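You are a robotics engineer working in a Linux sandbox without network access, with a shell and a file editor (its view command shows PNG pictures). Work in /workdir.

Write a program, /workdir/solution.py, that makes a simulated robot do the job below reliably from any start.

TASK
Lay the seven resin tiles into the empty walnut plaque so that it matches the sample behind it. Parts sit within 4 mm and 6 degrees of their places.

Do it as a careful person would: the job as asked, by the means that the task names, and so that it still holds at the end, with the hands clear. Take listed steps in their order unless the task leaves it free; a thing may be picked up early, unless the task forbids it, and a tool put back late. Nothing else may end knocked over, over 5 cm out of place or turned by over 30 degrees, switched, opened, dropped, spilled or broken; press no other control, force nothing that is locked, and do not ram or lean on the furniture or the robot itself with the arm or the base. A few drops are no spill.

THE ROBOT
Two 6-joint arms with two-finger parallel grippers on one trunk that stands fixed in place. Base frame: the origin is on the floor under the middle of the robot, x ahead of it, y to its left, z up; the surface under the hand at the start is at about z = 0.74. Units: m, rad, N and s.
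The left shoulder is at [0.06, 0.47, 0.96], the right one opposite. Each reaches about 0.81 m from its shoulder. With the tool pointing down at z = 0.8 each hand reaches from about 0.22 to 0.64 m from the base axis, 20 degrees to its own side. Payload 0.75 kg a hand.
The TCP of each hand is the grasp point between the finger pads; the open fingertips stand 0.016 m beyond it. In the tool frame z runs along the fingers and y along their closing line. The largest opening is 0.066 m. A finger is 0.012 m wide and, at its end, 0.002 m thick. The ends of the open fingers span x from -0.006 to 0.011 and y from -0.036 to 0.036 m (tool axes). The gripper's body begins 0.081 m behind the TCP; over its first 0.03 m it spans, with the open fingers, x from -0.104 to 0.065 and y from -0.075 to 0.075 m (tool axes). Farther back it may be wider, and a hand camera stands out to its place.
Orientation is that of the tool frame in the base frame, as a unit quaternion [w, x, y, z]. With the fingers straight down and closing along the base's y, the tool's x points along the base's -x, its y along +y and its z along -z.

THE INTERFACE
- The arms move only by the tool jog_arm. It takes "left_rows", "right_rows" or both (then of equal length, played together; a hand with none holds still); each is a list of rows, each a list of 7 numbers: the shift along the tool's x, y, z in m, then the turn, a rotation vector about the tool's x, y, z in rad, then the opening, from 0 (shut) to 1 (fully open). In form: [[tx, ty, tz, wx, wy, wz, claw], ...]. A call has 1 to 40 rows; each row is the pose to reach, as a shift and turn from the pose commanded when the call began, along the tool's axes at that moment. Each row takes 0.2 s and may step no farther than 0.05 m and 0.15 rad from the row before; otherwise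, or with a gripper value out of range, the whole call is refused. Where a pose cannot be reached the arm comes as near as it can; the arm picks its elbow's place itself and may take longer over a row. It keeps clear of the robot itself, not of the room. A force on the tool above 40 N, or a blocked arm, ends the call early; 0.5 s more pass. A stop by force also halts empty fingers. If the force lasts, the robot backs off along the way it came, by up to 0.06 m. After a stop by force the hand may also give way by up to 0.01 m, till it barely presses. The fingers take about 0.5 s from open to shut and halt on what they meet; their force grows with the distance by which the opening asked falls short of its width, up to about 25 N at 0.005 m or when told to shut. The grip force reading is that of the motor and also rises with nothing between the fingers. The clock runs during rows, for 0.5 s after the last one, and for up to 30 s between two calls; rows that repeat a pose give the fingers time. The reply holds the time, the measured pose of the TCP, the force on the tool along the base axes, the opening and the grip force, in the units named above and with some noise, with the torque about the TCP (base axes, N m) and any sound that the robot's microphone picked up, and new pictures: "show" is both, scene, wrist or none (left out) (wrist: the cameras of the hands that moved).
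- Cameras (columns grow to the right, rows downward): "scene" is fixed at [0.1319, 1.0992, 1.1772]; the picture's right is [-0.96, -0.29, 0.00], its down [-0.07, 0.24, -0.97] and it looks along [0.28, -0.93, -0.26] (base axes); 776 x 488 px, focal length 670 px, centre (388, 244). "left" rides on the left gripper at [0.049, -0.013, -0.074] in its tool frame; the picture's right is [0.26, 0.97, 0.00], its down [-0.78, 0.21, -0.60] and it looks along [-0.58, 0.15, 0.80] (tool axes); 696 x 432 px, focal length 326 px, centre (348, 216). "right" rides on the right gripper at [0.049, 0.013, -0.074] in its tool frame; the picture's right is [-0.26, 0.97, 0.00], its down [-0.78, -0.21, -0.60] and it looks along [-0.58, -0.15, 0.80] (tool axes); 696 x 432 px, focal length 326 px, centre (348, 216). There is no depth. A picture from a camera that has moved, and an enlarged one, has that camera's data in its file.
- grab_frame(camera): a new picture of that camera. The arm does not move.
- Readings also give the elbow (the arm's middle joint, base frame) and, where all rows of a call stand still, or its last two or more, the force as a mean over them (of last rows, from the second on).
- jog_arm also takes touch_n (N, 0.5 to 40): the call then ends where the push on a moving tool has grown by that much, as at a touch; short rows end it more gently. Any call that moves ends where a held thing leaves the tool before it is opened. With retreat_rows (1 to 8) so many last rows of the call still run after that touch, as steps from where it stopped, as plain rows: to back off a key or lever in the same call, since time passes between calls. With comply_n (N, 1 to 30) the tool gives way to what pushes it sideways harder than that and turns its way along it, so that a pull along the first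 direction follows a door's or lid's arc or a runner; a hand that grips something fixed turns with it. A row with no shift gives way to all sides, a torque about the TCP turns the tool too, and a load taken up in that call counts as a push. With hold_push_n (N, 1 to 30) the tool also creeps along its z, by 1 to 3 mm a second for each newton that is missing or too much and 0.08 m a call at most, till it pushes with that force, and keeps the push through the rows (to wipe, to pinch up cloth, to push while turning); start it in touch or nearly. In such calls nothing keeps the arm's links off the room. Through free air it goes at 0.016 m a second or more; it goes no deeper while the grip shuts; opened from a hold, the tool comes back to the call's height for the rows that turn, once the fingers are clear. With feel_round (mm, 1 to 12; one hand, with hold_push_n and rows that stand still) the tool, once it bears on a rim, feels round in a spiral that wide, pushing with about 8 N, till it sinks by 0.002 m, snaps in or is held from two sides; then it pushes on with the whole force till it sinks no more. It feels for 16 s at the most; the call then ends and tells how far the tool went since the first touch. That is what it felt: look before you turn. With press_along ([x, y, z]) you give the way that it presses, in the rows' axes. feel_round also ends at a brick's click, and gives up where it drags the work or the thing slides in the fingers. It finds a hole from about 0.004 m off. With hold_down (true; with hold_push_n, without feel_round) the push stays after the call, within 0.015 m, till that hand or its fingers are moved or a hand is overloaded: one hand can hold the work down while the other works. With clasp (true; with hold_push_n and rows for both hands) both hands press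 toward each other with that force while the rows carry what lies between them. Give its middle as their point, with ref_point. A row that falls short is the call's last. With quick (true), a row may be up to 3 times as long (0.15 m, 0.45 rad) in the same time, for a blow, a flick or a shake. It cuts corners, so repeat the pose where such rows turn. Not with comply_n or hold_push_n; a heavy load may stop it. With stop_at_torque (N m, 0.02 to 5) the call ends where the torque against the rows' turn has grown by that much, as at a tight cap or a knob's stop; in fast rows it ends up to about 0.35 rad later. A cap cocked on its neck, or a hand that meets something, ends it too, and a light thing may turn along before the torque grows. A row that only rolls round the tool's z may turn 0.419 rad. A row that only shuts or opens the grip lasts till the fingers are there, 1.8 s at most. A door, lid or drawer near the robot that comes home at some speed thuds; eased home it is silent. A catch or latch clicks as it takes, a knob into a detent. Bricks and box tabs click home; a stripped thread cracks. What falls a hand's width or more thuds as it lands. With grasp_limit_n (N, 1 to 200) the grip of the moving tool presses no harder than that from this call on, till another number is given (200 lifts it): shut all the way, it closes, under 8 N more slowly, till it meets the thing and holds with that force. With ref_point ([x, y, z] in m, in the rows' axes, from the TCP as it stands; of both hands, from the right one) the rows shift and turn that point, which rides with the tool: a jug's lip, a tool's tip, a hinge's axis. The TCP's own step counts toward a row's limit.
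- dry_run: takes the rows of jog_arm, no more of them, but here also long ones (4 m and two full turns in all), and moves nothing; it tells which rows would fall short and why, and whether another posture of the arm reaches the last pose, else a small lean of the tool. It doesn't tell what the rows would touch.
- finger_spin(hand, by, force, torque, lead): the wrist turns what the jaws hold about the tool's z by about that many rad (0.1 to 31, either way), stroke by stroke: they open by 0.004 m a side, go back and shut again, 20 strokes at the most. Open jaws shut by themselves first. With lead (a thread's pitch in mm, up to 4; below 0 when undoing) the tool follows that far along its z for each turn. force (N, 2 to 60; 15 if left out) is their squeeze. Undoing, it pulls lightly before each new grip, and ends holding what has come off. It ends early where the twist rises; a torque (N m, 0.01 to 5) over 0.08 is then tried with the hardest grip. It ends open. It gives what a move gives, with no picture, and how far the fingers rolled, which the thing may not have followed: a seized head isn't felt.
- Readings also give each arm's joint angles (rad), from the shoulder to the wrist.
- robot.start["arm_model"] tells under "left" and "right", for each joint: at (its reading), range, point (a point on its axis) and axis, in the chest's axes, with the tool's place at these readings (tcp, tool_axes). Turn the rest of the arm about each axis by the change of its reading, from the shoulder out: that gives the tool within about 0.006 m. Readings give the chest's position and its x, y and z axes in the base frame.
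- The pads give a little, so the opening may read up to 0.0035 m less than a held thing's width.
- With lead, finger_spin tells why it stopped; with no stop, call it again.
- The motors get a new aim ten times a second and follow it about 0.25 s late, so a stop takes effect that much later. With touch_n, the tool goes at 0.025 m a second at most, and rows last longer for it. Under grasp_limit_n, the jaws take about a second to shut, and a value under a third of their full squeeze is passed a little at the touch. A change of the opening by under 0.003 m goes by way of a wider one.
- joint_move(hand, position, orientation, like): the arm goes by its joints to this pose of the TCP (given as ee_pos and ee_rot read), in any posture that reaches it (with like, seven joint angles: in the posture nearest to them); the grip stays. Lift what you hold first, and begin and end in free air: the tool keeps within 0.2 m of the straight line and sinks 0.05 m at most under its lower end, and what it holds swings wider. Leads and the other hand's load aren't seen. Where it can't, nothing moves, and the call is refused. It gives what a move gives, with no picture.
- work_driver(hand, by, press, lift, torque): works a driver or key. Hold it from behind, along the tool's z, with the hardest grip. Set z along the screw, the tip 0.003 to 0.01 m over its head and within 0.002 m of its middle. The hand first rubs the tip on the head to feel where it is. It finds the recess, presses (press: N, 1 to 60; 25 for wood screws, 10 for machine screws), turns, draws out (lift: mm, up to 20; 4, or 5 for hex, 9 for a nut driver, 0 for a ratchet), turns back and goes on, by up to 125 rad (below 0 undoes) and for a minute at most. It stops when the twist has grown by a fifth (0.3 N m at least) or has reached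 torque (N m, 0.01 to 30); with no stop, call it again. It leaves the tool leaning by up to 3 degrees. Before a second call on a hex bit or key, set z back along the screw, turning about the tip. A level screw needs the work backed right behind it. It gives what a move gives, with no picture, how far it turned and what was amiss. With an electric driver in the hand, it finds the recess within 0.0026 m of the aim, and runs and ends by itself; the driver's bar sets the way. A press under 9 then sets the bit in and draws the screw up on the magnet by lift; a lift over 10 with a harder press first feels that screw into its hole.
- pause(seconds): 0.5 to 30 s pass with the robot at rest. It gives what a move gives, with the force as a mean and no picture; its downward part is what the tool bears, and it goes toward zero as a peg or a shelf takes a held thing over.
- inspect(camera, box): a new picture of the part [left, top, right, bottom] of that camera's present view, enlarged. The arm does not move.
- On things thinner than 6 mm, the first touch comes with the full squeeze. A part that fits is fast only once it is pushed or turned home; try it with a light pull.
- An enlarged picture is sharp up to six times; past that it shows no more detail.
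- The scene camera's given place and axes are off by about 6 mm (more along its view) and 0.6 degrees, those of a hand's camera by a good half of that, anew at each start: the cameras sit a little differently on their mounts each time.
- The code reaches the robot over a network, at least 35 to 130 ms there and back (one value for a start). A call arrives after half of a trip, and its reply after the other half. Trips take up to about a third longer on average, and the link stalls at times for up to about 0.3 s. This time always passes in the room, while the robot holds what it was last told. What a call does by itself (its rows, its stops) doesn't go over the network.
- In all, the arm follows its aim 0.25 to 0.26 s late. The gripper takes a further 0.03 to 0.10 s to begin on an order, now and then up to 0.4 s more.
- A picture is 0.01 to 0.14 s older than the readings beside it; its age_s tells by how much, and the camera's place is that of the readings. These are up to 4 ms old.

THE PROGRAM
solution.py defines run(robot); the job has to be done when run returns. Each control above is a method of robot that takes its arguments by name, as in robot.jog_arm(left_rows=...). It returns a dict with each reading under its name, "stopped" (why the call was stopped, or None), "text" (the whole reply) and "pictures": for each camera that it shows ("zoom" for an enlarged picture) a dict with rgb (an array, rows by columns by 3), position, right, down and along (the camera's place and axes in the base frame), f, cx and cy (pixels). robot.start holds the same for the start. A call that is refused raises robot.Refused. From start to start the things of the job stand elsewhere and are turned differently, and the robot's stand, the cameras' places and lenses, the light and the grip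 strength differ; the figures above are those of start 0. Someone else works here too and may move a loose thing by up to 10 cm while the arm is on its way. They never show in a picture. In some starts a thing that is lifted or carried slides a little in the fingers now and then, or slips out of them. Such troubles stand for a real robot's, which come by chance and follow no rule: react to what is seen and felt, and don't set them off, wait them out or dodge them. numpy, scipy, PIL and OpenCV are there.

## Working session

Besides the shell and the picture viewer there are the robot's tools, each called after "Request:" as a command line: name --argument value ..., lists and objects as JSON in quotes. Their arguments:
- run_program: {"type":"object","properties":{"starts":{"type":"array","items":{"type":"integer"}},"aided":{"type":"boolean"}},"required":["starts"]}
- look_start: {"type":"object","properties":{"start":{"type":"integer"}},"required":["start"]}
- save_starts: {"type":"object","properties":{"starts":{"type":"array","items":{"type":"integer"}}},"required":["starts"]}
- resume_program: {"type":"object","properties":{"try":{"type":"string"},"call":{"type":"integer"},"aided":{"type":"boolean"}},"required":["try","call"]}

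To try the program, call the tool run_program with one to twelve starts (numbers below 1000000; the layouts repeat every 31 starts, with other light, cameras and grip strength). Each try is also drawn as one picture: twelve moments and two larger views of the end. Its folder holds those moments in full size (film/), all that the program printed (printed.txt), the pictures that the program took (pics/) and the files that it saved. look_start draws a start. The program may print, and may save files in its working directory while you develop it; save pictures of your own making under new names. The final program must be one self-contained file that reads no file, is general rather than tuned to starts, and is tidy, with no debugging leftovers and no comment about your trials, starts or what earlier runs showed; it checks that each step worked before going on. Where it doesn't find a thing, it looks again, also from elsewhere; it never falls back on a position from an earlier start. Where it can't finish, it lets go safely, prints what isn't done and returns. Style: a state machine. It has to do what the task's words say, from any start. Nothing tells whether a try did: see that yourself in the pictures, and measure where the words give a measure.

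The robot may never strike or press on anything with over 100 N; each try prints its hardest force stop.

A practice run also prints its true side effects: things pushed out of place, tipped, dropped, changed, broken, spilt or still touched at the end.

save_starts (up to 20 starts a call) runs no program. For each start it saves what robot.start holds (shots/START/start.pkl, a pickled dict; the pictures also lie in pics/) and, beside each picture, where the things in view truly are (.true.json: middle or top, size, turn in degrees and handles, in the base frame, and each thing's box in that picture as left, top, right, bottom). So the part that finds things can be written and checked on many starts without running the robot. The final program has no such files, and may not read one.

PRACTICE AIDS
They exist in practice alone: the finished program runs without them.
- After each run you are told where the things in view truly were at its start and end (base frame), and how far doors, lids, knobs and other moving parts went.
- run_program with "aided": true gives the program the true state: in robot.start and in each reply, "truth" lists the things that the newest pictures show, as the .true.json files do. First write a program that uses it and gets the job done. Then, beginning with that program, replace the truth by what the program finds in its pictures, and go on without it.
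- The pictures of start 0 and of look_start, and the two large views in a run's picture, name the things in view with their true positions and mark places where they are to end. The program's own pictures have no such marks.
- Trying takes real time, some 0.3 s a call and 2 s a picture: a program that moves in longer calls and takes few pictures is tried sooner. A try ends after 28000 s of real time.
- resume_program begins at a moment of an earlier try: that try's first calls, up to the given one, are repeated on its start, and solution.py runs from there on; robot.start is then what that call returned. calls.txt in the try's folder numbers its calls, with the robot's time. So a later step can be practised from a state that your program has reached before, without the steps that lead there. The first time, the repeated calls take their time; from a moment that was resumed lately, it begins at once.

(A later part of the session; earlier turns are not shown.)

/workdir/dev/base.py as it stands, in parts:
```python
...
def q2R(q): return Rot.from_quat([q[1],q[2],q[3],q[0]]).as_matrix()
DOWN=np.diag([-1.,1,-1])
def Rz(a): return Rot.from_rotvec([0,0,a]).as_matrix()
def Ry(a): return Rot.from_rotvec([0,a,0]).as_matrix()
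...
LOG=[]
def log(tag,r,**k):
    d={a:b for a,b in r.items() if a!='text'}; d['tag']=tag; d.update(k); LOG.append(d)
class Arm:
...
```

View /tmp/a.png

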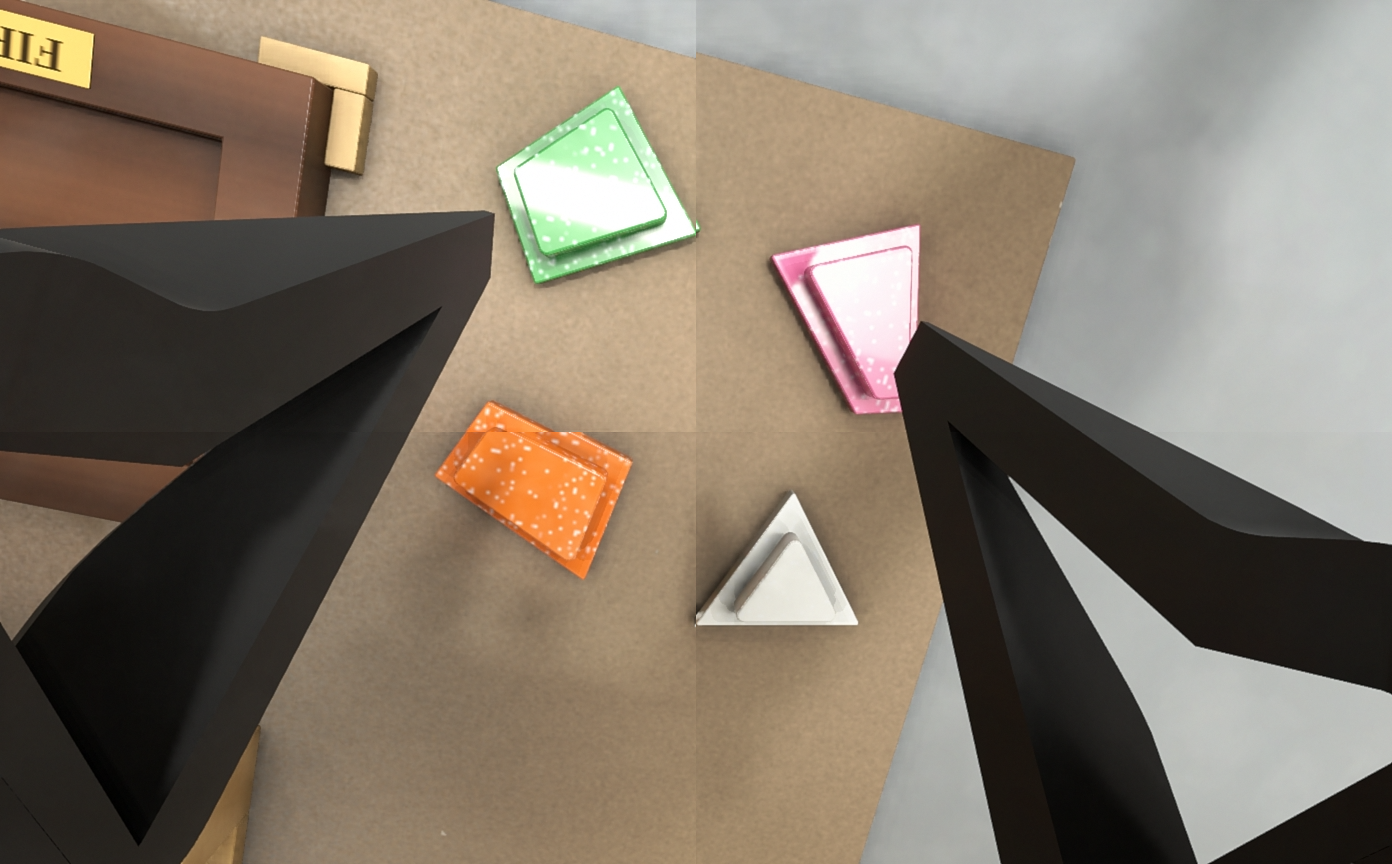

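View /tmp/b.png

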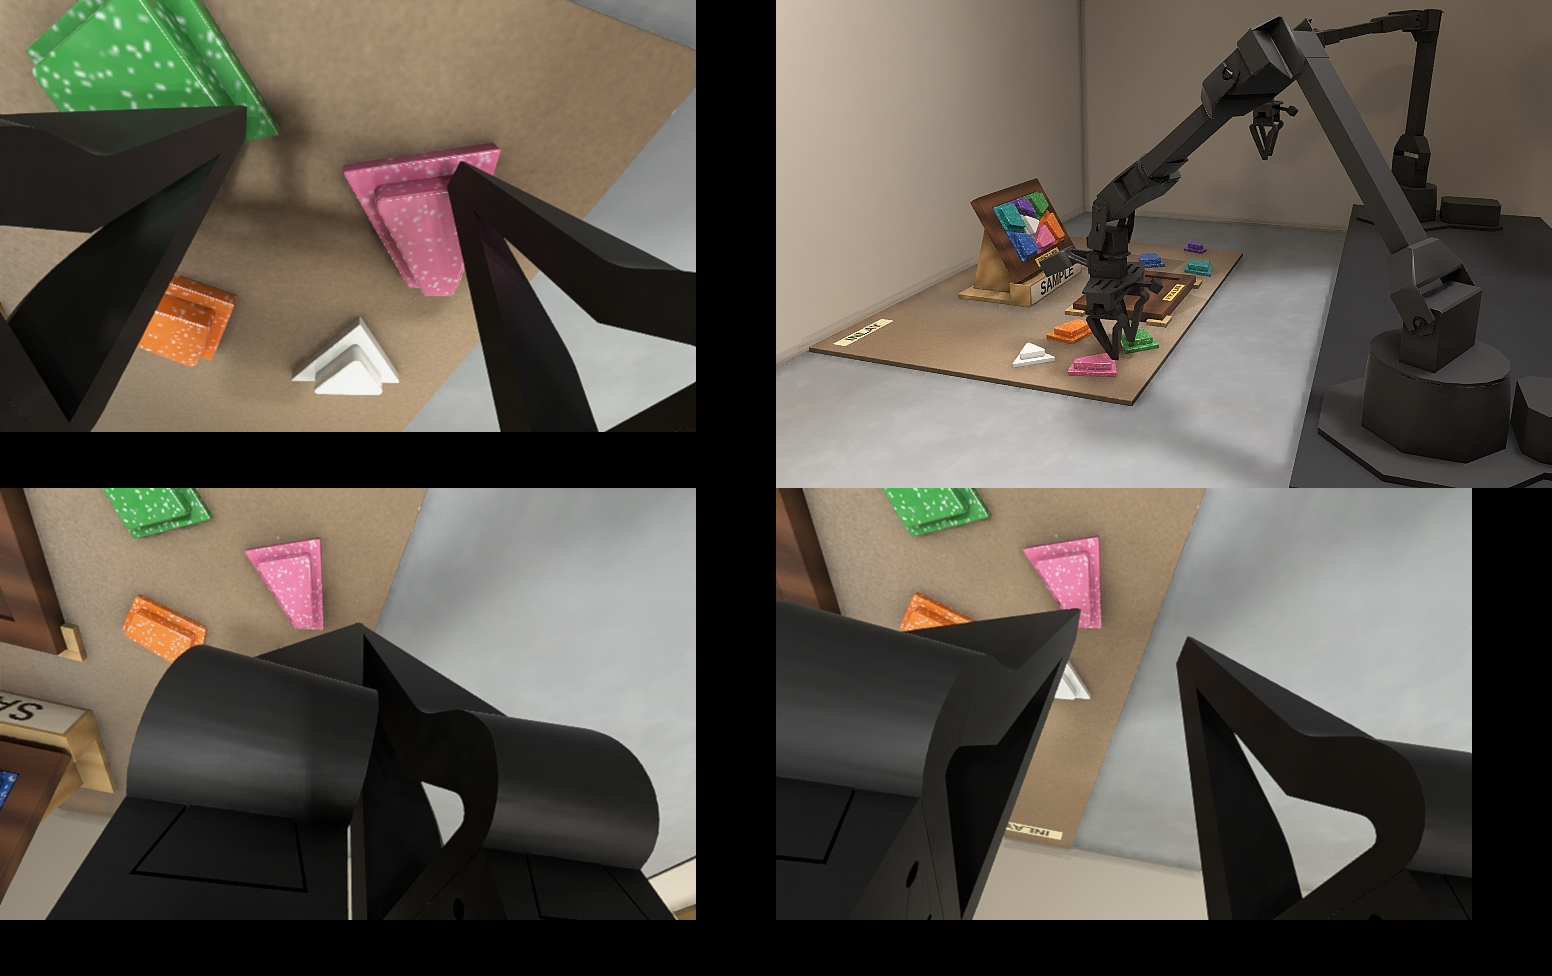

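```bash
cd /workdir; cat >> dev/base.py <<'E'

UP=np.hypot(0.3,0.05955); UPA=np.arctan2(0.05955,0.3); FORE=0.3; HAND=0.1998
def shoulder(side): return np.array([0.06,0.47 if side=='left' else -0.47,0.96])
def fk(side,q):
    s=-1 if side=='left' else 1
    R=Rz(s*q[0])@Ry(q[1]); p=shoulder(side)+R@[0.05955,0,0.3]
    R=R@Ry(q[2]); p=p+R@[0,0,FORE]
    R=R@Rz(s*q[3])@Ry(q[4])@Rz(s*q[5])
    return p+R@[0,0,HAND],R
def ik(side,p,R):
    s=-1 if side=='left' else 1
    w=p-HAND*R[:,2]-shoulder(side); a=np.arctan2(w[1],w[0]); d=np.linalg.norm(w)
    if d>0.603: return None
    e=np.arccos((d*d-UP*UP-FORE*FORE)/(2*UP*FORE))
    q1=np.arctan2(np.hypot(w[0],w[1]),w[2])-np.arctan2(FORE*np.sin(e),UP+FORE*np.cos(e))-UPA
    q2=e+UPA
    M=(Rz(a)@Ry(q1+q2)).T@R
    q=np.array([s*a,q1,q2,s*np.arctan2(M[1,2],M[0,2]),np.arccos(M[2,2]),s*np.arctan2(M[2,1],-M[2,0])])
    return q
def ori(psi,t): return Rz(np.radians(psi))@Ry(np.radians(t))@DOWN
def goj(A,p,R,**kw):
    """joint-interpolated"""
    q0=ik(A.side,A.cp,A.cR); q1=ik(A.side,np.array(p,float),R)
    assert q1 is not None and abs(q1[5])<3.04 and q1[4]<2.18,(p,q1)
    return goq(A,q0,q1,**kw)
def goq(A,q0,q1,g=None,hold=0,tag='',n=1,**kw):
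    g=A.g if g is None else g
    while True:
        P=[fk(A.side,q0+(q1-q0)*i/n) for i in range(n+1)]
        if all(np.linalg.norm(a[0]-b[0])<0.035 and Rot.from_matrix(a[1].T@b[1]).magnitude()<0.13 for a,b in zip(P,P[1:])): break
        n+=1
    P=P[1:]+[P[-1]]*hold
    while P:
        C,P=P[:16],P[16:]
        rows=[[float(x) for x in (*(A.cR.T@(p-A.cp)),*Rot.from_matrix(A.cR.T@R).as_rotvec(),g)] for p,R in C]
        A.last=A.r.jog_arm(**{A.side+'_rows':rows},**({} if P else kw))
        A.cp,A.cR=C[-1]; A.g=g
    s=A;p,R=A.cp,A.cR
    e=Rot.from_matrix(s.R@R.T).as_rotvec()
    qm=np.delete(s.last[s.side+'_joint angles'],2)
    print(tag,s.side,'t',s.last['time_s'],'cmd',p.round(4),'err mm',((s.p-p)*1e3).round(1),'deg',np.degrees(e).round(2),'F',s.last[s.side+'_ft_force'],'dq',((qm-q1)*1e3).round(0),s.last['stopped'])
    log(tag,s.last,cp=p,cR=R,side=s.side,cq=q1)
    return s.last
E
python3 - <<'E'
import sys; sys.path.insert(0,'/workdir/dev')
from base import *
for d in pickle.load(open('/workdir/runs/004_start0/log.pkl','rb')):
    if 'left_ee_pos' in d:
      for side in ('left','right'):
        q=np.delete(d[side+'_joint angles'],2); p,R=fk(side,q)
        print(side,((p-d[side+'_ee_pos'])*1e3).round(1),np.degrees(Rot.from_matrix(R.T@q2R(d[side+'_ee_rot'])).as_rotvec()).round(2), None if ik(side,p,R) is None else (ik(side,p,R)-q).round(4))
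for side,p,psi,t in [('left',[.53,0,.9],120,35),('left',[.53,0,.8],120,35),('left',[.53,0,.8],130,35),('left',[.53,0,.8],100,35),('left',[.53,0,.95],120,35),('left',[.55,0,.95],0,-40),('left',[.55,0,.92],-20,-35),('right',[.53,0,.9],-120,35)]:
    print(ik(side,np.array(p),ori(psi,t)))
E
```

```text
left [-0.5 -0.3  0.5] [-0.13  0.02 -0.06] [ 0. -0. -0. -0.  0.  0.]
right [ 0.2 -0.2 -0.1] [ 0.02 -0.06  0.06] [ 0. -0.  0. -0. -0.  0.]
left [-0.5 -0.4 -0. ] [-0.  -0.1 -0.1] [ 0.  0. -0. -0.  0.  0.]
right [-0.1 -0.1 -0. ] [ 0.04 -0.13  0.06] [ 0. -0.  0. -0. -0.  0.]
left [-0.1 -0.5 -0.5] [-0.02  0.01  0.02] [-0. -0.  0. -0. -0. -0.]
right [ 0.2 -0.4 -0.1] [-0.03 -0.04  0.06] [ 0. -0.  0. -0. -0.  0.]
left [-0.  -0.5  0.3] [-0.07  0.06 -0.13] None
right [0.2 0.1 0.2] [0.02 0.04 0.14] [ 0. -0.  0.  0.  0.  0.]
left [-0.2  0.   0.1] [ 0.04 -0.14 -0.02] None
right [-0.1 -0.3 -0.4] [-0.06 -0.11 -0.06] [ 0.  0. -0.  0. -0. -0.]
left [-0.2 -0.1 -0.6] [ 0.13 -0.11 -0.15] [-0. -0.  0. -0.  0. -0.]
right [-0.2 -0.3 -0.3] [-0.06 -0.11  0.05] [ 0.  0. -0.  0. -0. -0.]
left [0.4 0.3 0.1] [ 0.03 -0.02 -0.02] [ 0. -0. -0.  0.  0.  0.]
right [-0.1 -0.2 -0.3] [-0.06 -0.11  0.05] [ 0.  0. -0.  0. -0. -0.]
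left [ 0.1 -0.  -0.3] [ 0.04 -0.07 -0.14] [ 0.  0.  0. -0. -0.  0.]
right [-0.1 -0.1  0.4] [-0.   -0.02  0.05] [ 0. -0.  0. -0. -0.  0.]
left [-0.3  0.3 -0.3] [ 0.07 -0.08 -0.05] [ 0. -0. -0.  0.  0. -0.]
right [-0.2 -0.1  0.1] [-0.03 -0.07  0.17] [ 0.  0.  0.  0. -0.  0.]
left [-0.6  0.  -0.7] [ 0.   -0.11  0.04] [ 0. -0. -0. -0.  0.  0.]
right [-0.1  0.   0.1] [-0.03 -0.07  0.17] [ 0.  0.  0.  0. -0.  0.]
[0.73190839 0.82171353 0.94029365 0.24862108 0.80786555 2.70683877]
[0.73190839 0.95894675 1.02300751 0.3221121  0.5966046  2.61113736]
[0.76725699 0.94227663 1.056638   0.11814368 0.53749665 2.95353428]
[0.67074621 1.04902056 0.84129671 0.53449916 0.84369015 2.13842609]
[0.73190839 0.79078633 0.82998044 0.22120667 0.94525193 2.74958231]
None
[ 0.8449669   0.92999292  0.66730352 -0.32668385  1.01689225  0.59352024]
[0.73190839 0.82171353 0.94029365 0.24862108 0.80786555 2.70683877]
```

```bash
cd /workdir; cat >> dev/base.py <<'E'
def proj(pic,P):
    d=np.asarray(P,float)-pic['position']; z=d@pic['along']
    return np.stack([pic['cx']+pic['f']*(d@pic['right'])/z,pic['cy']+pic['f']*(d@pic['down'])/z],-1)
def zoom(A,uv,k,tag,cam=None):
    w,h=696/k,432/k; x=float(np.clip(uv[0]-w/2,0,696-w)); y=float(np.clip(uv[1]-h/2,0,432-h))
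    r=A.r.inspect(camera=cam or A.side,box=[int(x),int(y),int(x+w),int(y+h)]); log(tag,r,side=A.side); return r
def camT(side):
    s=-1 if side=='left' else 1
    return np.array([0.049,0.013*s,-0.074])
def view(A,P,R,dist,aim=(-0.01,0,0.016),**kw):
    c=camT(A.side); d=np.array(aim)-c; d/=np.linalg.norm(d)
    return goj(A,np.array(P)-R@(c+d*dist),R,**kw)
E
cat dev/base.py > solution.py; cat >> solution.py <<'E'
def run(robot):
    L=Arm(robot,'left'); R=Arm(robot,'right')
    log('start',robot.start)
    T={t['name'].split()[0]:np.array(t['centre']) for t in robot.start['truth']}
    y0=T['empty'][1]
    goj(R,[0.35,-0.3,1.0],DOWN,tag='r')
    for A,s,names in ((L,1,['green','pink','white','orange']),(R,-1,['teal','purple','blue'])):
        goj(A,[0.56,y0+0.03*s,0.92],ori(-15*s,-32),show='wrist',hold=1,tag='sample'); zoom(A,(350,230),2.2,'samplez')
        goj(A,[0.60,y0+0.12*s,0.90],ori(-35*s,-35),show='wrist',hold=1,tag='sample'); zoom(A,(350,230),2.2,'samplez')
        goj(A,[0.45,y0+0.05*s,0.90],ori(-15*s,-5),show='wrist',hold=1,tag='plaque')
        for n in names:
            view(A,T[n],ori(-20*s,-5),0.2,show='wrist',hold=1,tag=n); zoom(A,(350,185),2.5,n+'z')
        for n in names:
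            view(A,T[n],ori(60*s,0),0.2,show='wrist',hold=1,tag=n); zoom(A,(350,185),2.5,n+'z')
        for n in names:
            view(A,T[n],ori(130*s,28),0.18,show='wrist',hold=1,tag=n); zoom(A,(350,185),2.2,n+'z')
        for z in (0.95,0.9,0.86,0.83):
            goj(A,[0.53,y0+0.01*s,z],ori(120*s,35),show='both' if z<0.84 else 'wrist',hold=1,tag='plaque')
        for dx,dy,psi in ((0.03,0.05,120),(-0.03,0.05,100),(-0.03,0,90),(-0.05,-0.04,115)):
            goj(A,[0.54+dx,y0+dy*s,0.85],ori(psi*s,35),show='wrist',hold=1,tag='plaque')
        goj(A,[0.5,0.1*s,0.98],ori(120*s,35),show='wrist',hold=1,tag='plaque')
        goj(A,[0.35,0.3*s,1.0],DOWN,tag='r')
    pickle.dump(LOG,open('log.pkl','wb'))
E
```

```text
(no output)
```

Request:
run_program --starts '[18]' --aided true

```text
start 18: the program ran to its end; ended at 97 s after 75 calls; force stops 0; side effects: none; picture: runs/005_start18/film.png
truly, at the start (base frame, m): green inlay tile middle [0.458, 0.189, 0.758], turned -60.0 degrees; pink inlay tile middle [0.486, 0.289, 0.758], turned -165.0 degrees; orange inlay tile middle [0.57, 0.193, 0.758], turned -25.0 degrees; white inlay tile middle [0.598, 0.283, 0.758], turned -50.0 degrees; teal inlay tile middle [0.468, -0.205, 0.758], turned -170.0 degrees; purple inlay tile middle [0.503, -0.319, 0.758], turned -40.0 degrees; blue inlay tile middle [0.587, -0.218, 0.758], turned -55.0 degrees; empty walnut plaque middle [0.532, -0.01, 0.758], turned -90.0 degrees; inlay work board middle [0.672, -0.01, 0.748], turned -90.0 degrees
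truly, at the end (base frame, m): green inlay tile middle [0.458, 0.189, 0.758], turned -60.0 degrees; pink inlay tile middle [0.486, 0.289, 0.758], turned -165.0 degrees; orange inlay tile middle [0.57, 0.193, 0.758], turned -25.0 degrees; white inlay tile middle [0.598, 0.283, 0.758], turned -50.0 degrees; teal inlay tile middle [0.468, -0.205, 0.758], turned -170.0 degrees; purple inlay tile middle [0.503, -0.319, 0.758], turned -40.0 degrees; blue inlay tile middle [0.587, -0.218, 0.758], turned -55.0 degrees; empty walnut plaque middle [0.532, -0.01, 0.758], turned -90.0 degrees
 0.8445] err mm [-1.9 -1.   0.1] deg [0.32 0.4  0.08] F [-11.6, -6.4, 0.8] dq [-2. -4.  8.  8.  2. -8.] None
teal right t 66.9 cmd [ 0.4476 -0.1477  0.8501] err mm [-0.9 -1.1 -0.7] deg [0.07 0.35 0.16] F [-9.0, -8.4, 0.5] dq [-3.  0.  4.  5.  1. -6.] None
purple right t 68.6 cmd [ 0.4826 -0.2617  0.8501] err mm [-3.   0.5 -7.4] deg [ 0.02  1.18 -0.41] F [11.6, 6.2, -3.6] dq [-1. 15.  2. 10. -1.  1.] None
blue right t 70.8 cmd [ 0.5666 -0.1607  0.8501] err mm [ 0.1 -1.3 -0.6] deg [ 0.34  0.6  -0.1 ] F [-17.1, -11.8, -0.7] dq [ -5.  10. -21.  12.  15.  -3.] None
teal right t 74.2 cmd [ 0.4796 -0.2045  0.8476] err mm [-2.6  3.5 -5.3] deg [0.08 0.76 0.76] F [9.7, 5.7, -4.9] dq [  5.  13.  -4.  20.   5. -22.] None
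purple right t 75.9 cmd [ 0.5146 -0.3185  0.8476] err mm [-1.8  3.3 -7.9] deg [ 0.82  1.08 -0.18] F [8.9, 2.5, -3.6] dq [  2.  20.  -1.  30.  -0. -15.] None
blue right t 77.9 cmd [ 0.5986 -0.2175  0.8476] err mm [-3.8 -1.5 -0.2] deg [0.23 0.77 0.15] F [-12.8, -5.8, 2.1] dq [-3. -7. 15. 12.  5. -9.] None
plaque right t 80.2 cmd [ 0.53 -0.02  0.95] err mm [-1.6  0.1 -1. ] deg [-0.39  0.46  0.28] F [-13.9, -12.1, -2.8] dq [ 1.  4. -9. -1. 16. -2.] None
plaque right t 81.5 cmd [ 0.53 -0.02  0.9 ] err mm [-0.1  1.6  4.6] deg [ 0.21  0.05 -0.05] F [1.4, 2.7, 4.5] dq [  1.  -0. -13.  -1.  11.   7.] None
plaque right t 82.7 cmd [ 0.53 -0.02  0.86] err mm [1.1 2.3 4.8] deg [ 0.21  0.05 -0.05] F [0.8, 1.6, 3.3] dq [  1.   3. -20.  -2.  14.   7.] None
plaque right t 83.8 cmd [ 0.53 -0.02  0.83] err mm [0.3 1.7 5.2] deg [ 0.16  0.15 -0.03] F [0.9, 2.9, 3.7] dq [  1.  -2. -13.  -0.  13.   4.] None
plaque right t 85.0 cmd [ 0.57 -0.06  0.85] err mm [-0.  -2.3 -1.9] deg [-0.11  0.74 -0.3 ] F [-14.7, -8.8, 2.0] dq [-3.  3. -1.  1.  9.  4.] None
plaque right t 86.5 cmd [ 0.51 -0.06  0.85] err mm [  0.6  -3.  -12.8] deg [-0.34  1.19 -0.7 ] F [13.1, 10.1, -4.2] dq [-6. 23. -2.  7. -2.  2.] None
plaque right t 87.7 cmd [ 0.51 -0.01  0.85] err mm [-1.3 -1.3 -0.8] deg [-0.03  0.51 -0.26] F [-15.1, -11.9, 1.1] dq [-2. -3. 10.  4.  1.  3.] None
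plaque right t 89.4 cmd [0.49 0.03 0.85] err mm [ -0.7  -1.4 -15. ] deg [-0.83  0.95  0.05] F [14.1, 13.7, -4.8] dq [ -1.  28. -10.   3.   3.  -3.] None
plaque right t 91.4 cmd [ 0.5  -0.1   0.98] err mm [-1.1  3.4 -9.8] deg [-0.49  0.99  0.08] F [10.4, 9.1, -1.0] dq [ 5. 20. -6. -0.  2.  6.] None
r right t 96.5 cmd [ 0.35 -0.3   1.  ] err mm [-0.1  3.7 -1.7] deg [ 0.46  0.34 -0.23] F [7.3, 5.9, 1.0] dq [ 2.  8. -4. 12. -3.  2.] None
```

```bash
cd /workdir; ls runs; cat runs/005*/printed.txt | cut -c1-260; ls -la runs/005*/
```

```text
004_start0
005_start18
r right t 1.6 cmd [ 0.35 -0.3   1.  ] err mm [-0.6  3.2 -0.2] deg [ 0.11  0.69 -0.  ] F [7.4, 6.1, 1.4] dq [  4.  10. -11.   9.   9.   2.] None
sample left t 4.2 cmd [0.56 0.02 0.92] err mm [2.  4.  0.2] deg [0.01 0.54 0.64] F [-16.0, 18.2, -2.4] dq [-8. -1. -3.  9. 10. -2.] None
sample left t 6.0 cmd [0.6  0.11 0.9 ] err mm [  0.4   1.1 -12.8] deg [0.53 1.23 0.51] F [15.7, -12.0, -2.0] dq [ -2.  25. -12.  -2.   9.  11.] None
plaque left t 8.2 cmd [0.45 0.04 0.9 ] err mm [-0.2  1.7 -0.7] deg [-0.14  0.04 -0.2 ] F [-13.3, 16.1, -2.5] dq [ -3. -10.  20.   2. -11.  -7.] None
green left t 10.4 cmd [0.3907 0.2018 0.8445] err mm [ 1.3 -2.2 -3.4] deg [0.21 0.19 0.18] F [8.5, -8.6, -4.0] dq [  3.  17. -15.  -1.   4.   5.] None
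pink left t 12.2 cmd [0.4187 0.3018 0.8445] err mm [ 0.4 -3.9 -3.5] deg [-0.06  0.59  0.05] F [9.9, -4.7, -2.5] dq [  6.  18. -14.   8.   7.   2.] None
white left t 14.0 cmd [0.5307 0.2958 0.8445] err mm [-5.  -2.9  0.5] deg [-0.33  0.4   0.04] F [-12.8, 4.0, 0.1] dq [ 6. -9. 13.  8.  2.  3.] None
orange left t 15.6 cmd [0.5027 0.2058 0.8445] err mm [-2.6 -0.   0.3] deg [-0.2   0.38 -0.3 ] F [-11.7, 6.8, 1.4] dq [  0.  -4.   6.   9.   4. -10.] None
green left t 18.7 cmd [0.4376 0.1317 0.8501] err mm [0.  1.6 1.6] deg [-0.06  0.1  -0.41] F [-10.0, 9.3, -0.5] dq [ -3.  -6.   5.   2.   2. -12.] None
pink left t 20.5 cmd [0.4656 0.2317 0.8501] err mm [ 0.3 -2.2 -6.1] deg [0.05 0.82 0.  ] F [11.6, -7.5, -3.4] dq [  1.  23. -15.   9.   7.  -4.] None
white left t 22.3 cmd [0.5776 0.2257 0.8501] err mm [-0.4 -1.8  1. ] deg [-0.39  0.44  0.  ] F [-19.5, 9.2, -0.2] dq [  1.   5. -15.  10.  13.  -1.] None
orange left t 23.8 cmd [0.5496 0.1357 0.8501] err mm [-0.1 -2.4  0.2] deg [-0.39  0.44 -0.57] F [-18.2, 12.6, 0.2] dq [ -0.  23. -45.   9.  26. -11.] None
green left t 27.2 cmd [0.4696 0.1885 0.8476] err mm [-0.4 -3.5 -5.4] deg [ 0.28  0.47 -0.64] F [9.6, -5.1, -3.7] dq [  6.  19. -11.   6.   4. -10.] None
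pink left t 29.0 cmd [0.4976 0.2885 0.8476] err mm [ 2.7 -3.  -5.5] deg [-0.2   0.63 -0.01] F [10.4, -5.1, -4.3] dq [  1.  24. -19.   9.   6.  -3.] None
white left t 30.8 cmd [0.6096 0.2825 0.8476] err mm [-2.6 -4.3 -0. ] deg [-0.64  0.53 -0.48] F [-13.9, 3.2, 0.4] dq [  4.  -1.   2.  20.   7. -14.] None
orange left t 32.4 cmd [0.5816 0.1925 0.8476] err mm [-2.2 -2.  -0.5] deg [-0.21  0.48 -0.25] F [-11.4, 5.3, 1.8] dq [ 3.  2. -2.  7.  9. -5.] None
plaque left t 34.7 cmd [ 0.53 -0.    0.95] err mm [-1.4  0.3 -3.5] deg [ 0.41  0.2  -0.31] F [-15.7, 14.1, -3.4] dq [ 1.  0.  8.  2. -1. -8.] None
plaque left t 36.0 cmd [ 0.53 -0.    0.9 ] err mm [ 0.6 -1.6  4.4] deg [-0.25 -0.09 -0.09] F [1.5, -2.4, 3.8] dq [  1.   2. -15.   1.   9.   0.] None
plaque left t 37.3 cmd [0.53 0.   0.86] err mm [ 0.2 -1.3  5.8] deg [-0.24 -0.22  0.05] F [1.7, -1.3, 3.6] dq [ 1. -6. -7.  3.  7. -0.] None
plaque left t 38.3 cmd [ 0.53 -0.    0.83] err mm [ 0.9 -1.9  5.1] deg [-0.23 -0.19  0.11] F [1.3, -1.7, 3.7] dq [  1.  -3. -11.  -0.   6.   3.] None
plaque left t 39.5 cmd [0.57 0.04 0.85] err mm [-0.1  3.4 -3.2] deg [0.26 0.78 0.31] F [-12.5, 9.7, 0.8] dq [-4.  2.  4.  0.  4.  5.] None
plaque left t 41.0 cmd [0.51 0.04 0.85] err mm [  2.8   2.2 -12.8] deg [0.49 0.7  0.43] F [14.9, -9.5, -4.5] dq [ -7.  28. -13.   4.   0.  -3.] None
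plaque left t 42.2 cmd [ 0.51 -0.01  0.85] err mm [-0.4  0.5 -0.7] deg [ 0.28  0.26 -0.25] F [-17.5, 14.1, -0.4] dq [ -1.   6. -12.  -3.  12.   2.] None
plaque left t 43.9 cmd [ 0.49 -0.05  0.85] err mm [ -0.7   1.  -15.2] deg [ 0.99  0.81 -0.35] F [13.2, -13.3, -4.0] dq [ -2.  31. -16.   2.   7.  -8.] None
plaque left t 45.9 cmd [0.5  0.1  0.98] err mm [  1.2  -2.9 -11.2] deg [0.62 0.83 0.14] F [12.4, -8.8, -0.9] dq [  4.  27. -11.  -4.  -2.   8.] None
r left t 50.8 cmd [0.35 0.3  1.  ] err mm [ 1.4 -3.2 -0.8] deg [-0.46  0.23  0.23] F [7.8, -6.1, 1.0] dq [ 1. 10. -7.  9. -3.  2.] None
sample right t 53.8 cmd [ 0.56 -0.04  0.92] err mm [ 0.1 -2.2 -0.1] deg [-0.5   0.58 -0.18] F [-14.3, -14.4, -0.4] dq [ -2.   6. -13.   6.  21.  -8.] None
sample right t 55.6 cmd [ 0.6  -0.13  0.9 ] err mm [ -0.8  -0.3 -15.4] deg [-0.59  1.56 -0.24] F [15.0, 9.1, -3.1] dq [ -1.  29. -12.   5.  13.   2.] None
plaque right t 57.9 cmd [ 0.45 -0.06  0.9 ] err mm [ 1.  -1.2 -1.1] deg [-0.13  0.36  0.06] F [-12.4, -13.2, -1.3] dq [-5.  6. -8.  5.  8. -8.] None
teal right t 59.9 cmd [ 0.4007 -0.2178  0.8445] err mm [-3.2  3.5 -4.2] deg [-0.4   0.62 -0.18] F [7.4, 7.6, -3.5] dq [11. 14. -5.  1.  4. 12.] None
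purple right t 61.7 cmd [ 0.4357 -0.3318  0.8445] err mm [-1.1  5.  -4.6] deg [ 0.28  0.74 -0.15] F [8.2, 5.0, -4.1] dq [10. 17. -9.  9.  3.  6.] None
blue right t 63.6 cmd [ 0.5197 -0.2308  0.8445] err mm [-1.9 -1.   0.1] deg [0.32 0.4  0.08] F [-11.6, -6.4, 0.8] dq [-2. -4.  8.  8.  2. -8.] None
teal right t 66.9 cmd [ 0.4476 -0.1477  0.8501] err mm [-0.9 -1.1 -0.7] deg [0.07 0.35 0.16] F [-9.0, -8.4, 0.5] dq [-3.  0.  4.  5.  1. -6.] None
purple right t 68.6 cmd [ 0.4826 -0.2617  0.8501] err mm [-3.   0.5 -7.4] deg [ 0.02  1.18 -0.41] F [11.6, 6.2, -3.6] dq [-1. 15.  2. 10. -1.  1.] None
blue right t 70.8 cmd [ 0.5666 -0.1607  0.8501] err mm [ 0.1 -1.3 -0.6] deg [ 0.34  0.6  -0.1 ] F [-17.1, -11.8, -0.7] dq [ -5.  10. -21.  12.  15.  -3.] None
teal right t 74.2 cmd [ 0.4796 -0.2045  0.8476] err mm [-2.6  3.5 -5.3] deg [0.08 0.76 0.76] F [9.7, 5.7, -4.9] dq [  5.  13.  -4.  20.   5. -22.] None
purple right t 75.9 cmd [ 0.5146 -0.3185  0.8476] err mm [-1.8  3.3 -7.9] deg [ 0.82  1.08 -0.18] F [8.9, 2.5, -3.6] dq [  2.  20.  -1.  30.  -0. -15.] None
blue right t 77.9 cmd [ 0.5986 -0.2175  0.8476] err mm [-3.8 -1.5 -0.2] deg [0.23 0.77 0.15] F [-12.8, -5.8, 2.1] dq [-3. -7. 15. 12.  5. -9.] None
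plaque right t 80.2 cmd [ 0.53 -0.02  0.95] err mm [-1.6  0.1 -1. ] deg [-0.39  0.46  0.28] F [-13.9, -12.1, -2.8] dq [ 1.  4. -9. -1. 16. -2.] None
plaque right t 81.5 cmd [ 0.53 -0.02  0.9 ] err mm [-0.1  1.6  4.6] deg [ 0.21  0.05 -0.05] F [1.4, 2.7, 4.5] dq [  1.  -0. -13.  -1.  11.   7.] None
plaque right t 82.7 cmd [ 0.53 -0.02  0.86] err mm [1.1 2.3 4.8] deg [ 0.21  0.05 -0.05] F [0.8, 1.6, 3.3] dq [  1.   3. -20.  -2.  14.   7.] None
plaque right t 83.8 cmd [ 0.53 -0.02  0.83] err mm [0.3 1.7 5.2] deg [ 0.16  0.15 -0.03] F [0.9, 2.9, 3.7] dq [  1.  -2. -13.  -0.  13.   4.] None
plaque right t 85.0 cmd [ 0.57 -0.06  0.85] err mm [-0.  -2.3 -1.9] deg [-0.11  0.74 -0.3 ] F [-14.7, -8.8, 2.0] dq [-3.  3. -1.  1.  9.  4.] None
plaque right t 86.5 cmd [ 0.51 -0.06  0.85] err mm [  0.6  -3.  -12.8] deg [-0.34  1.19 -0.7 ] F [13.1, 10.1, -4.2] dq [-6. 23. -2.  7. -2.  2.] None
plaque right t 87.7 cmd [ 0.51 -0.01  0.85] err mm [-1.3 -1.3 -0.8] deg [-0.03  0.51 -0.26] F [-15.1, -11.9, 1.1] dq [-2. -3. 10.  4.  1.  3.] None
plaque right t 89.4 cmd [0.49 0.03 0.85] err mm [ -0.7  -1.4 -15. ] deg [-0.83  0.95  0.05] F [14.1, 13.7, -4.8] dq [ -1.  28. -10.   3.   3.  -3.] None
plaque right t 91.4 cmd [ 0.5  -0.1   0.98] err mm [-1.1  3.4 -9.8] deg [-0.49  0.99  0.08] F [10.4, 9.1, -1.0] dq [ 5. 20. -6. -0.  2.  6.] None
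r right t 96.5 cmd [ 0.35 -0.3   1.  ] err mm [-0.1  3.7 -1.7] deg [ 0.46  0.34 -0.23] F [7.3, 5.9, 1.0] dq [ 2.  8. -4. 12. -3.  2.] None
total 68324
drwxr-xr-x 4 agent agent     4096 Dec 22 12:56 .
drwxr-xr-x 4 agent agent     4096 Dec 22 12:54 ..
-rw-r--r-- 1 agent agent     1335 Jan  1  1970 calls.txt
drwxr-xr-x 2 agent agent     4096 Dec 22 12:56 film
-rw-r--r-- 1 agent agent  1363613 Jan  1  1970 film.png
-rw-r--r-- 1 agent agent 68559552 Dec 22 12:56 log.pkl
drwxr-xr-x 2 agent agent     4096 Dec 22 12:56 pics
-rw-r--r-- 1 agent agent     7167 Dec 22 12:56 printed.txt
-rw-r--r-- 1 agent agent     5905 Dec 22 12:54 solution.py
```

```bash
cd /workdir; df -h . | tail -1; free -g | head -2; python3 - <<'E'
import pickle
L=pickle.load(open('runs/005_start18/log.pkl','rb'))
print([(i,d['tag'],list(d.get('pictures',{}))) for i,d in enumerate(L)])
from PIL import Image
import numpy as np
def m(ids,out):
    ims=[[v for k,v in L[i]['pictures'].items() if k!='scene'][0]['rgb'] for i in ids]
    Image.fromarray(np.vstack([np.hstack(ims[i:i+2]) for i in range(0,len(ims),2)])).save(out)
m([2,3,5,6,42,44],'/tmp/a.png')
m([31,33,34,35,36,38],'/tmp/b.png')
E
```

```text
/dev/vda        252G  1.7G   80G   2% /
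               total        used        free      shared  buff/cache   available
Mem:               3           0           3           0           0           3
[(0, 'start', ['scene', 'right', 'left']), (1, 'r', []), (2, 'sample', ['left']), (3, 'samplez', ['zoom']), (4, 'sample', ['left']), (5, 'samplez', ['zoom']), (6, 'plaque', ['left']), (7, 'green', ['left']), (8, 'greenz', ['zoom']), (9, 'pink', ['left']), (10, 'pinkz', ['zoom']), (11, 'white', ['left']), (12, 'whitez', ['zoom']), (13, 'orange', ['left']), (14, 'orangez', ['zoom']), (15, 'green', ['left']), (16, 'greenz', ['zoom']), (17, 'pink', ['left']), (18, 'pinkz', ['zoom']), (19, 'white', ['left']), (20, 'whitez', ['zoom']), (21, 'orange', ['left']), (22, 'orangez', ['zoom']), (23, 'green', ['left']), (24, 'greenz', ['zoom']), (25, 'pink', ['left']), (26, 'pinkz', ['zoom']), (27, 'white', ['left']), (28, 'whitez', ['zoom']), (29, 'orange', ['left']), (30, 'orangez', ['zoom']), (31, 'plaque', ['left']), (32, 'plaque', ['left']), (33, 'plaque', ['left']), (34, 'plaque', ['scene', 'left']), (35, 'plaque', ['left']), (36, 'plaque', ['left']), (37, 'plaque', ['left']), (38, 'plaque', ['left']), (39, 'plaque', ['left']), (40, 'r', []), (41, 'sample', ['right']), (42, 'samplez', ['zoom']), (43, 'sample', ['right']), (44, 'samplez', ['zoom']), (45, 'plaque', ['right']), (46, 'teal', ['right']), (47, 'tealz', ['zoom']), (48, 'purple', ['right']), (49, 'purplez', ['zoom']), (50, 'blue', ['right']), (51, 'bluez', ['zoom']), (52, 'teal', ['right']), (53, 'tealz', ['zoom']), (54, 'purple', ['right']), (55, 'purplez', ['zoom']), (56, 'blue', ['right']), (57, 'bluez', ['zoom']), (58, 'teal', ['right']), (59, 'tealz', ['zoom']), (60, 'purple', ['right']), (61, 'purplez', ['zoom']), (62, 'blue', ['right']), (63, 'bluez', ['zoom']),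 (64, 'plaque', ['right']), (65, 'plaque', ['right']), (66, 'plaque', ['right']), (67, 'plaque', ['scene', 'right']), (68, 'plaque', ['right']), (69, 'plaque', ['right']), (70, 'plaque', ['right']), (71, 'plaque', ['right']), (72, 'plaque', ['right']), (73, 'r', [])]
```

View /tmp/a.png

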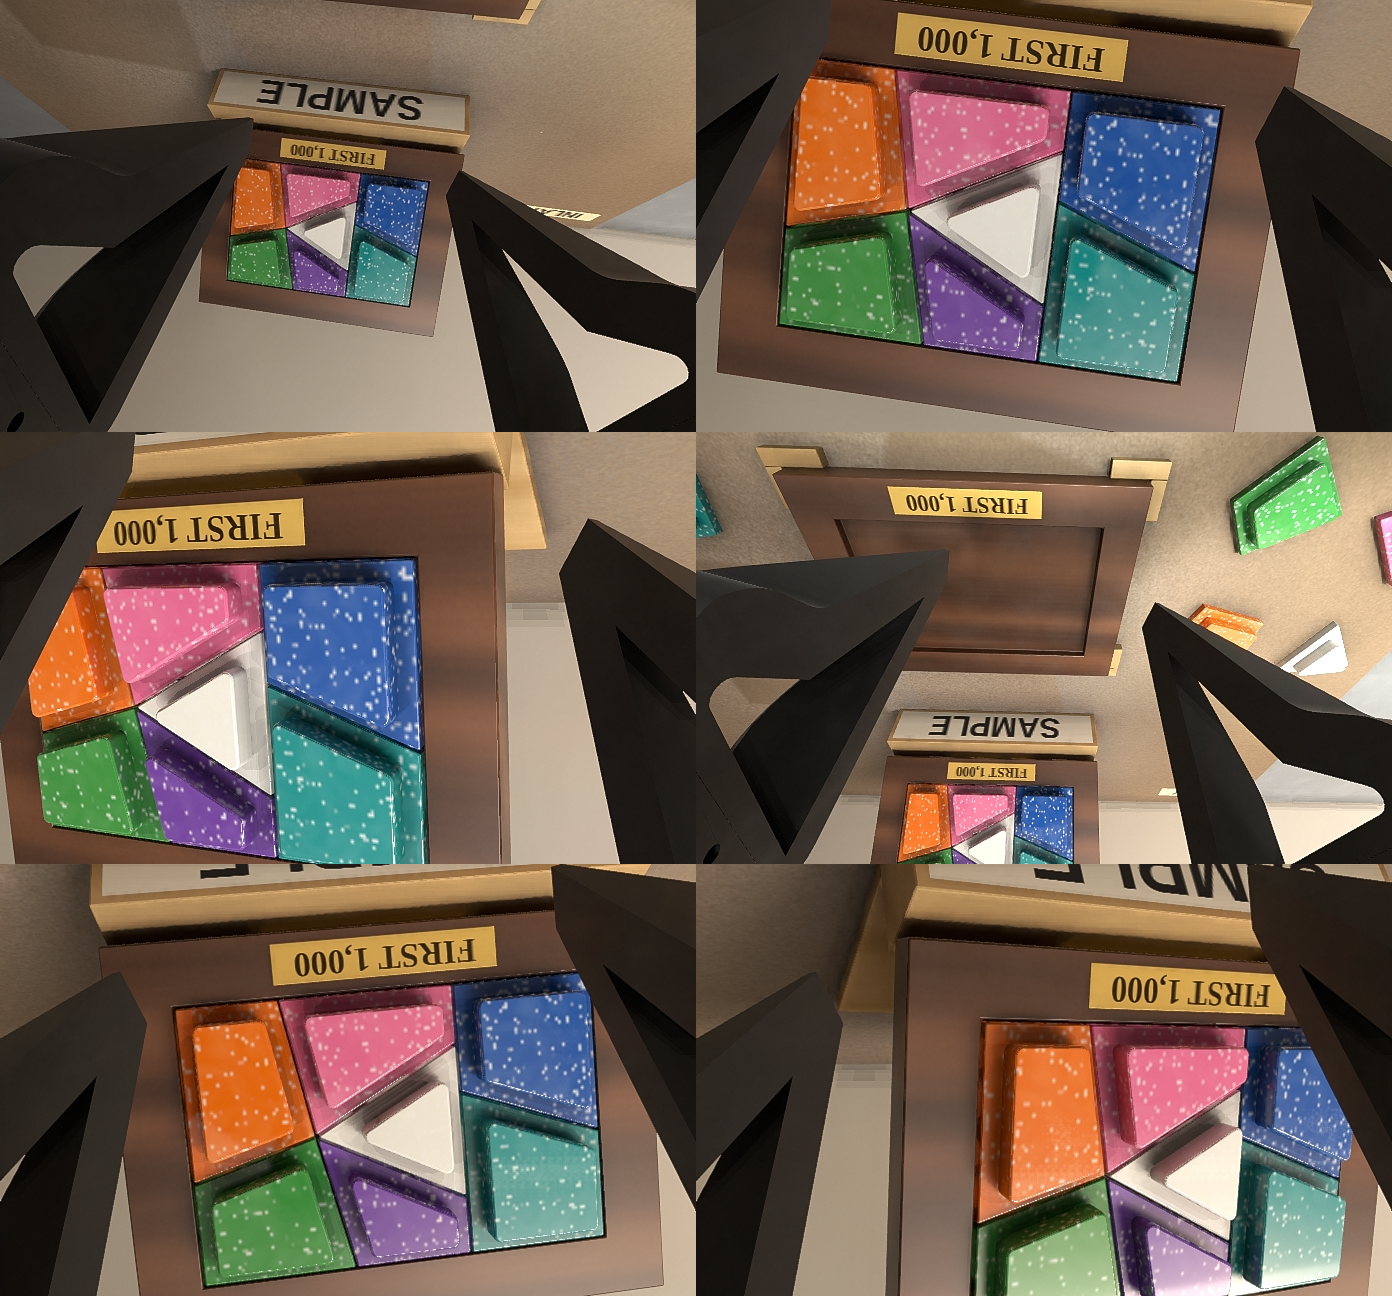

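View /tmp/b.png

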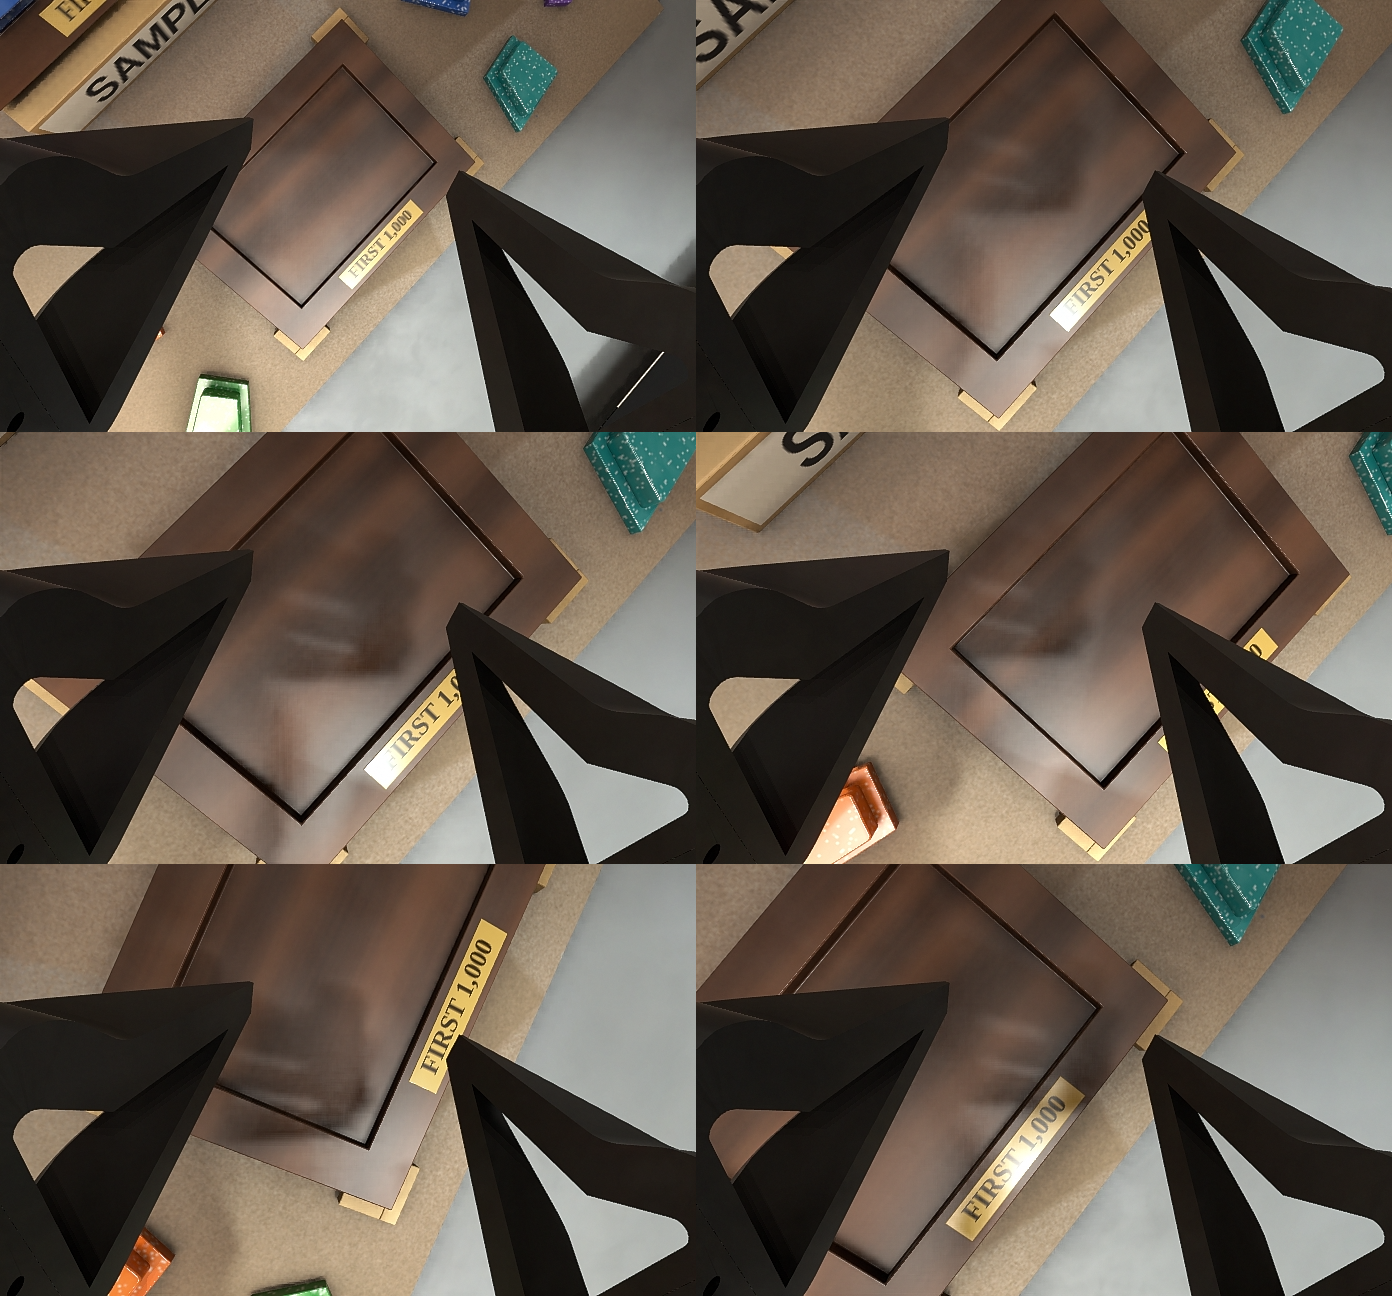

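```bash
cd /workdir; python3 - <<'E'
import pickle,cv2,numpy as np,sys
sys.path.insert(0,'dev')
from base import *
L=pickle.load(open('runs/005_start18/log.pkl','rb'))
# keep a compact copy
for d in L:
    for p in d.get('pictures',{}).values(): p['png']=cv2.imencode('.png',p['rgb'])[1]
import copy
C=[{**d,'pictures':{k:{a:b for a,b in p.items() if a!='rgb'} for k,p in d.get('pictures',{}).items()}} for d in L]
pickle.dump(C,open('dev/cal18.pkl','wb'))
im=L[3]['pictures']['zoom']['rgb']
big=cv2.resize(im,None,fx=2,fy=2,interpolation=cv2.INTER_CUBIC)
cv2.imwrite('/tmp/a.png',big[...,::-1])
ims=[]
for i in (6,31,33,45,64,66):
    p=list(L[i]['pictures'].values())[-1]; im=p['rgb'].copy()
    for a,b in((.082,.11),(.056,.081)):
        P=np.array([[.532+sx*a,-.01+sy*b,.768] for sx,sy in((1,1),(1,-1),(-1,-1),(-1,1))])
        cv2.polylines(im,[proj(p,P).round().astype(np.int32)],True,(255,255,0),1)
    ims.append(im)
cv2.imwrite('/tmp/b.png',np.vstack([np.hstack(ims[i:i+2]) for i in range(0,len(ims),2)])[...,::-1])
ims=[L[i]['pictures']['zoom']['rgb'] for i in (8,10,12,47,49,28)]
cv2.imwrite('/tmp/c.png',np.vstack([np.hstack(ims[i:i+2]) for i in range(0,len(ims),2)])[...,::-1])
E
ls -la dev; python3 -c "import torch" ; python3 -c "import numba"; python3 -c "import mujoco"; python3 -c "import matplotlib"; which gcc
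```

```text
total 29496
drwxr-xr-x 2 agent agent     4096 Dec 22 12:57 .
drwxr-xr-x 7 agent agent     4096 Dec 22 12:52 ..
-rw-r--r-- 1 agent agent     4398 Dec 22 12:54 base.py
-rw-r--r-- 1 agent agent 30182742 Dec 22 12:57 cal18.pkl
-rw-r--r-- 1 agent agent      378 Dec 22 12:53 mont.pyTraceback (most recent call last):
  File "<string>", line 1, in <module>
    import torch
ModuleNotFoundError: No module named 'torch'
Traceback (most recent call last):
  File "<string>", line 1, in <module>
    import numba
ModuleNotFoundError: No module named 'numba'
Traceback (most recent call last):
  File "<string>", line 1, in <module>
    import matplotlib
ModuleNotFoundError: No module named 'matplotlib'
which: no gcc in (/usr/local/sbin:/usr/local/bin:/usr/sbin:/usr/bin:/sbin:/bin)
```

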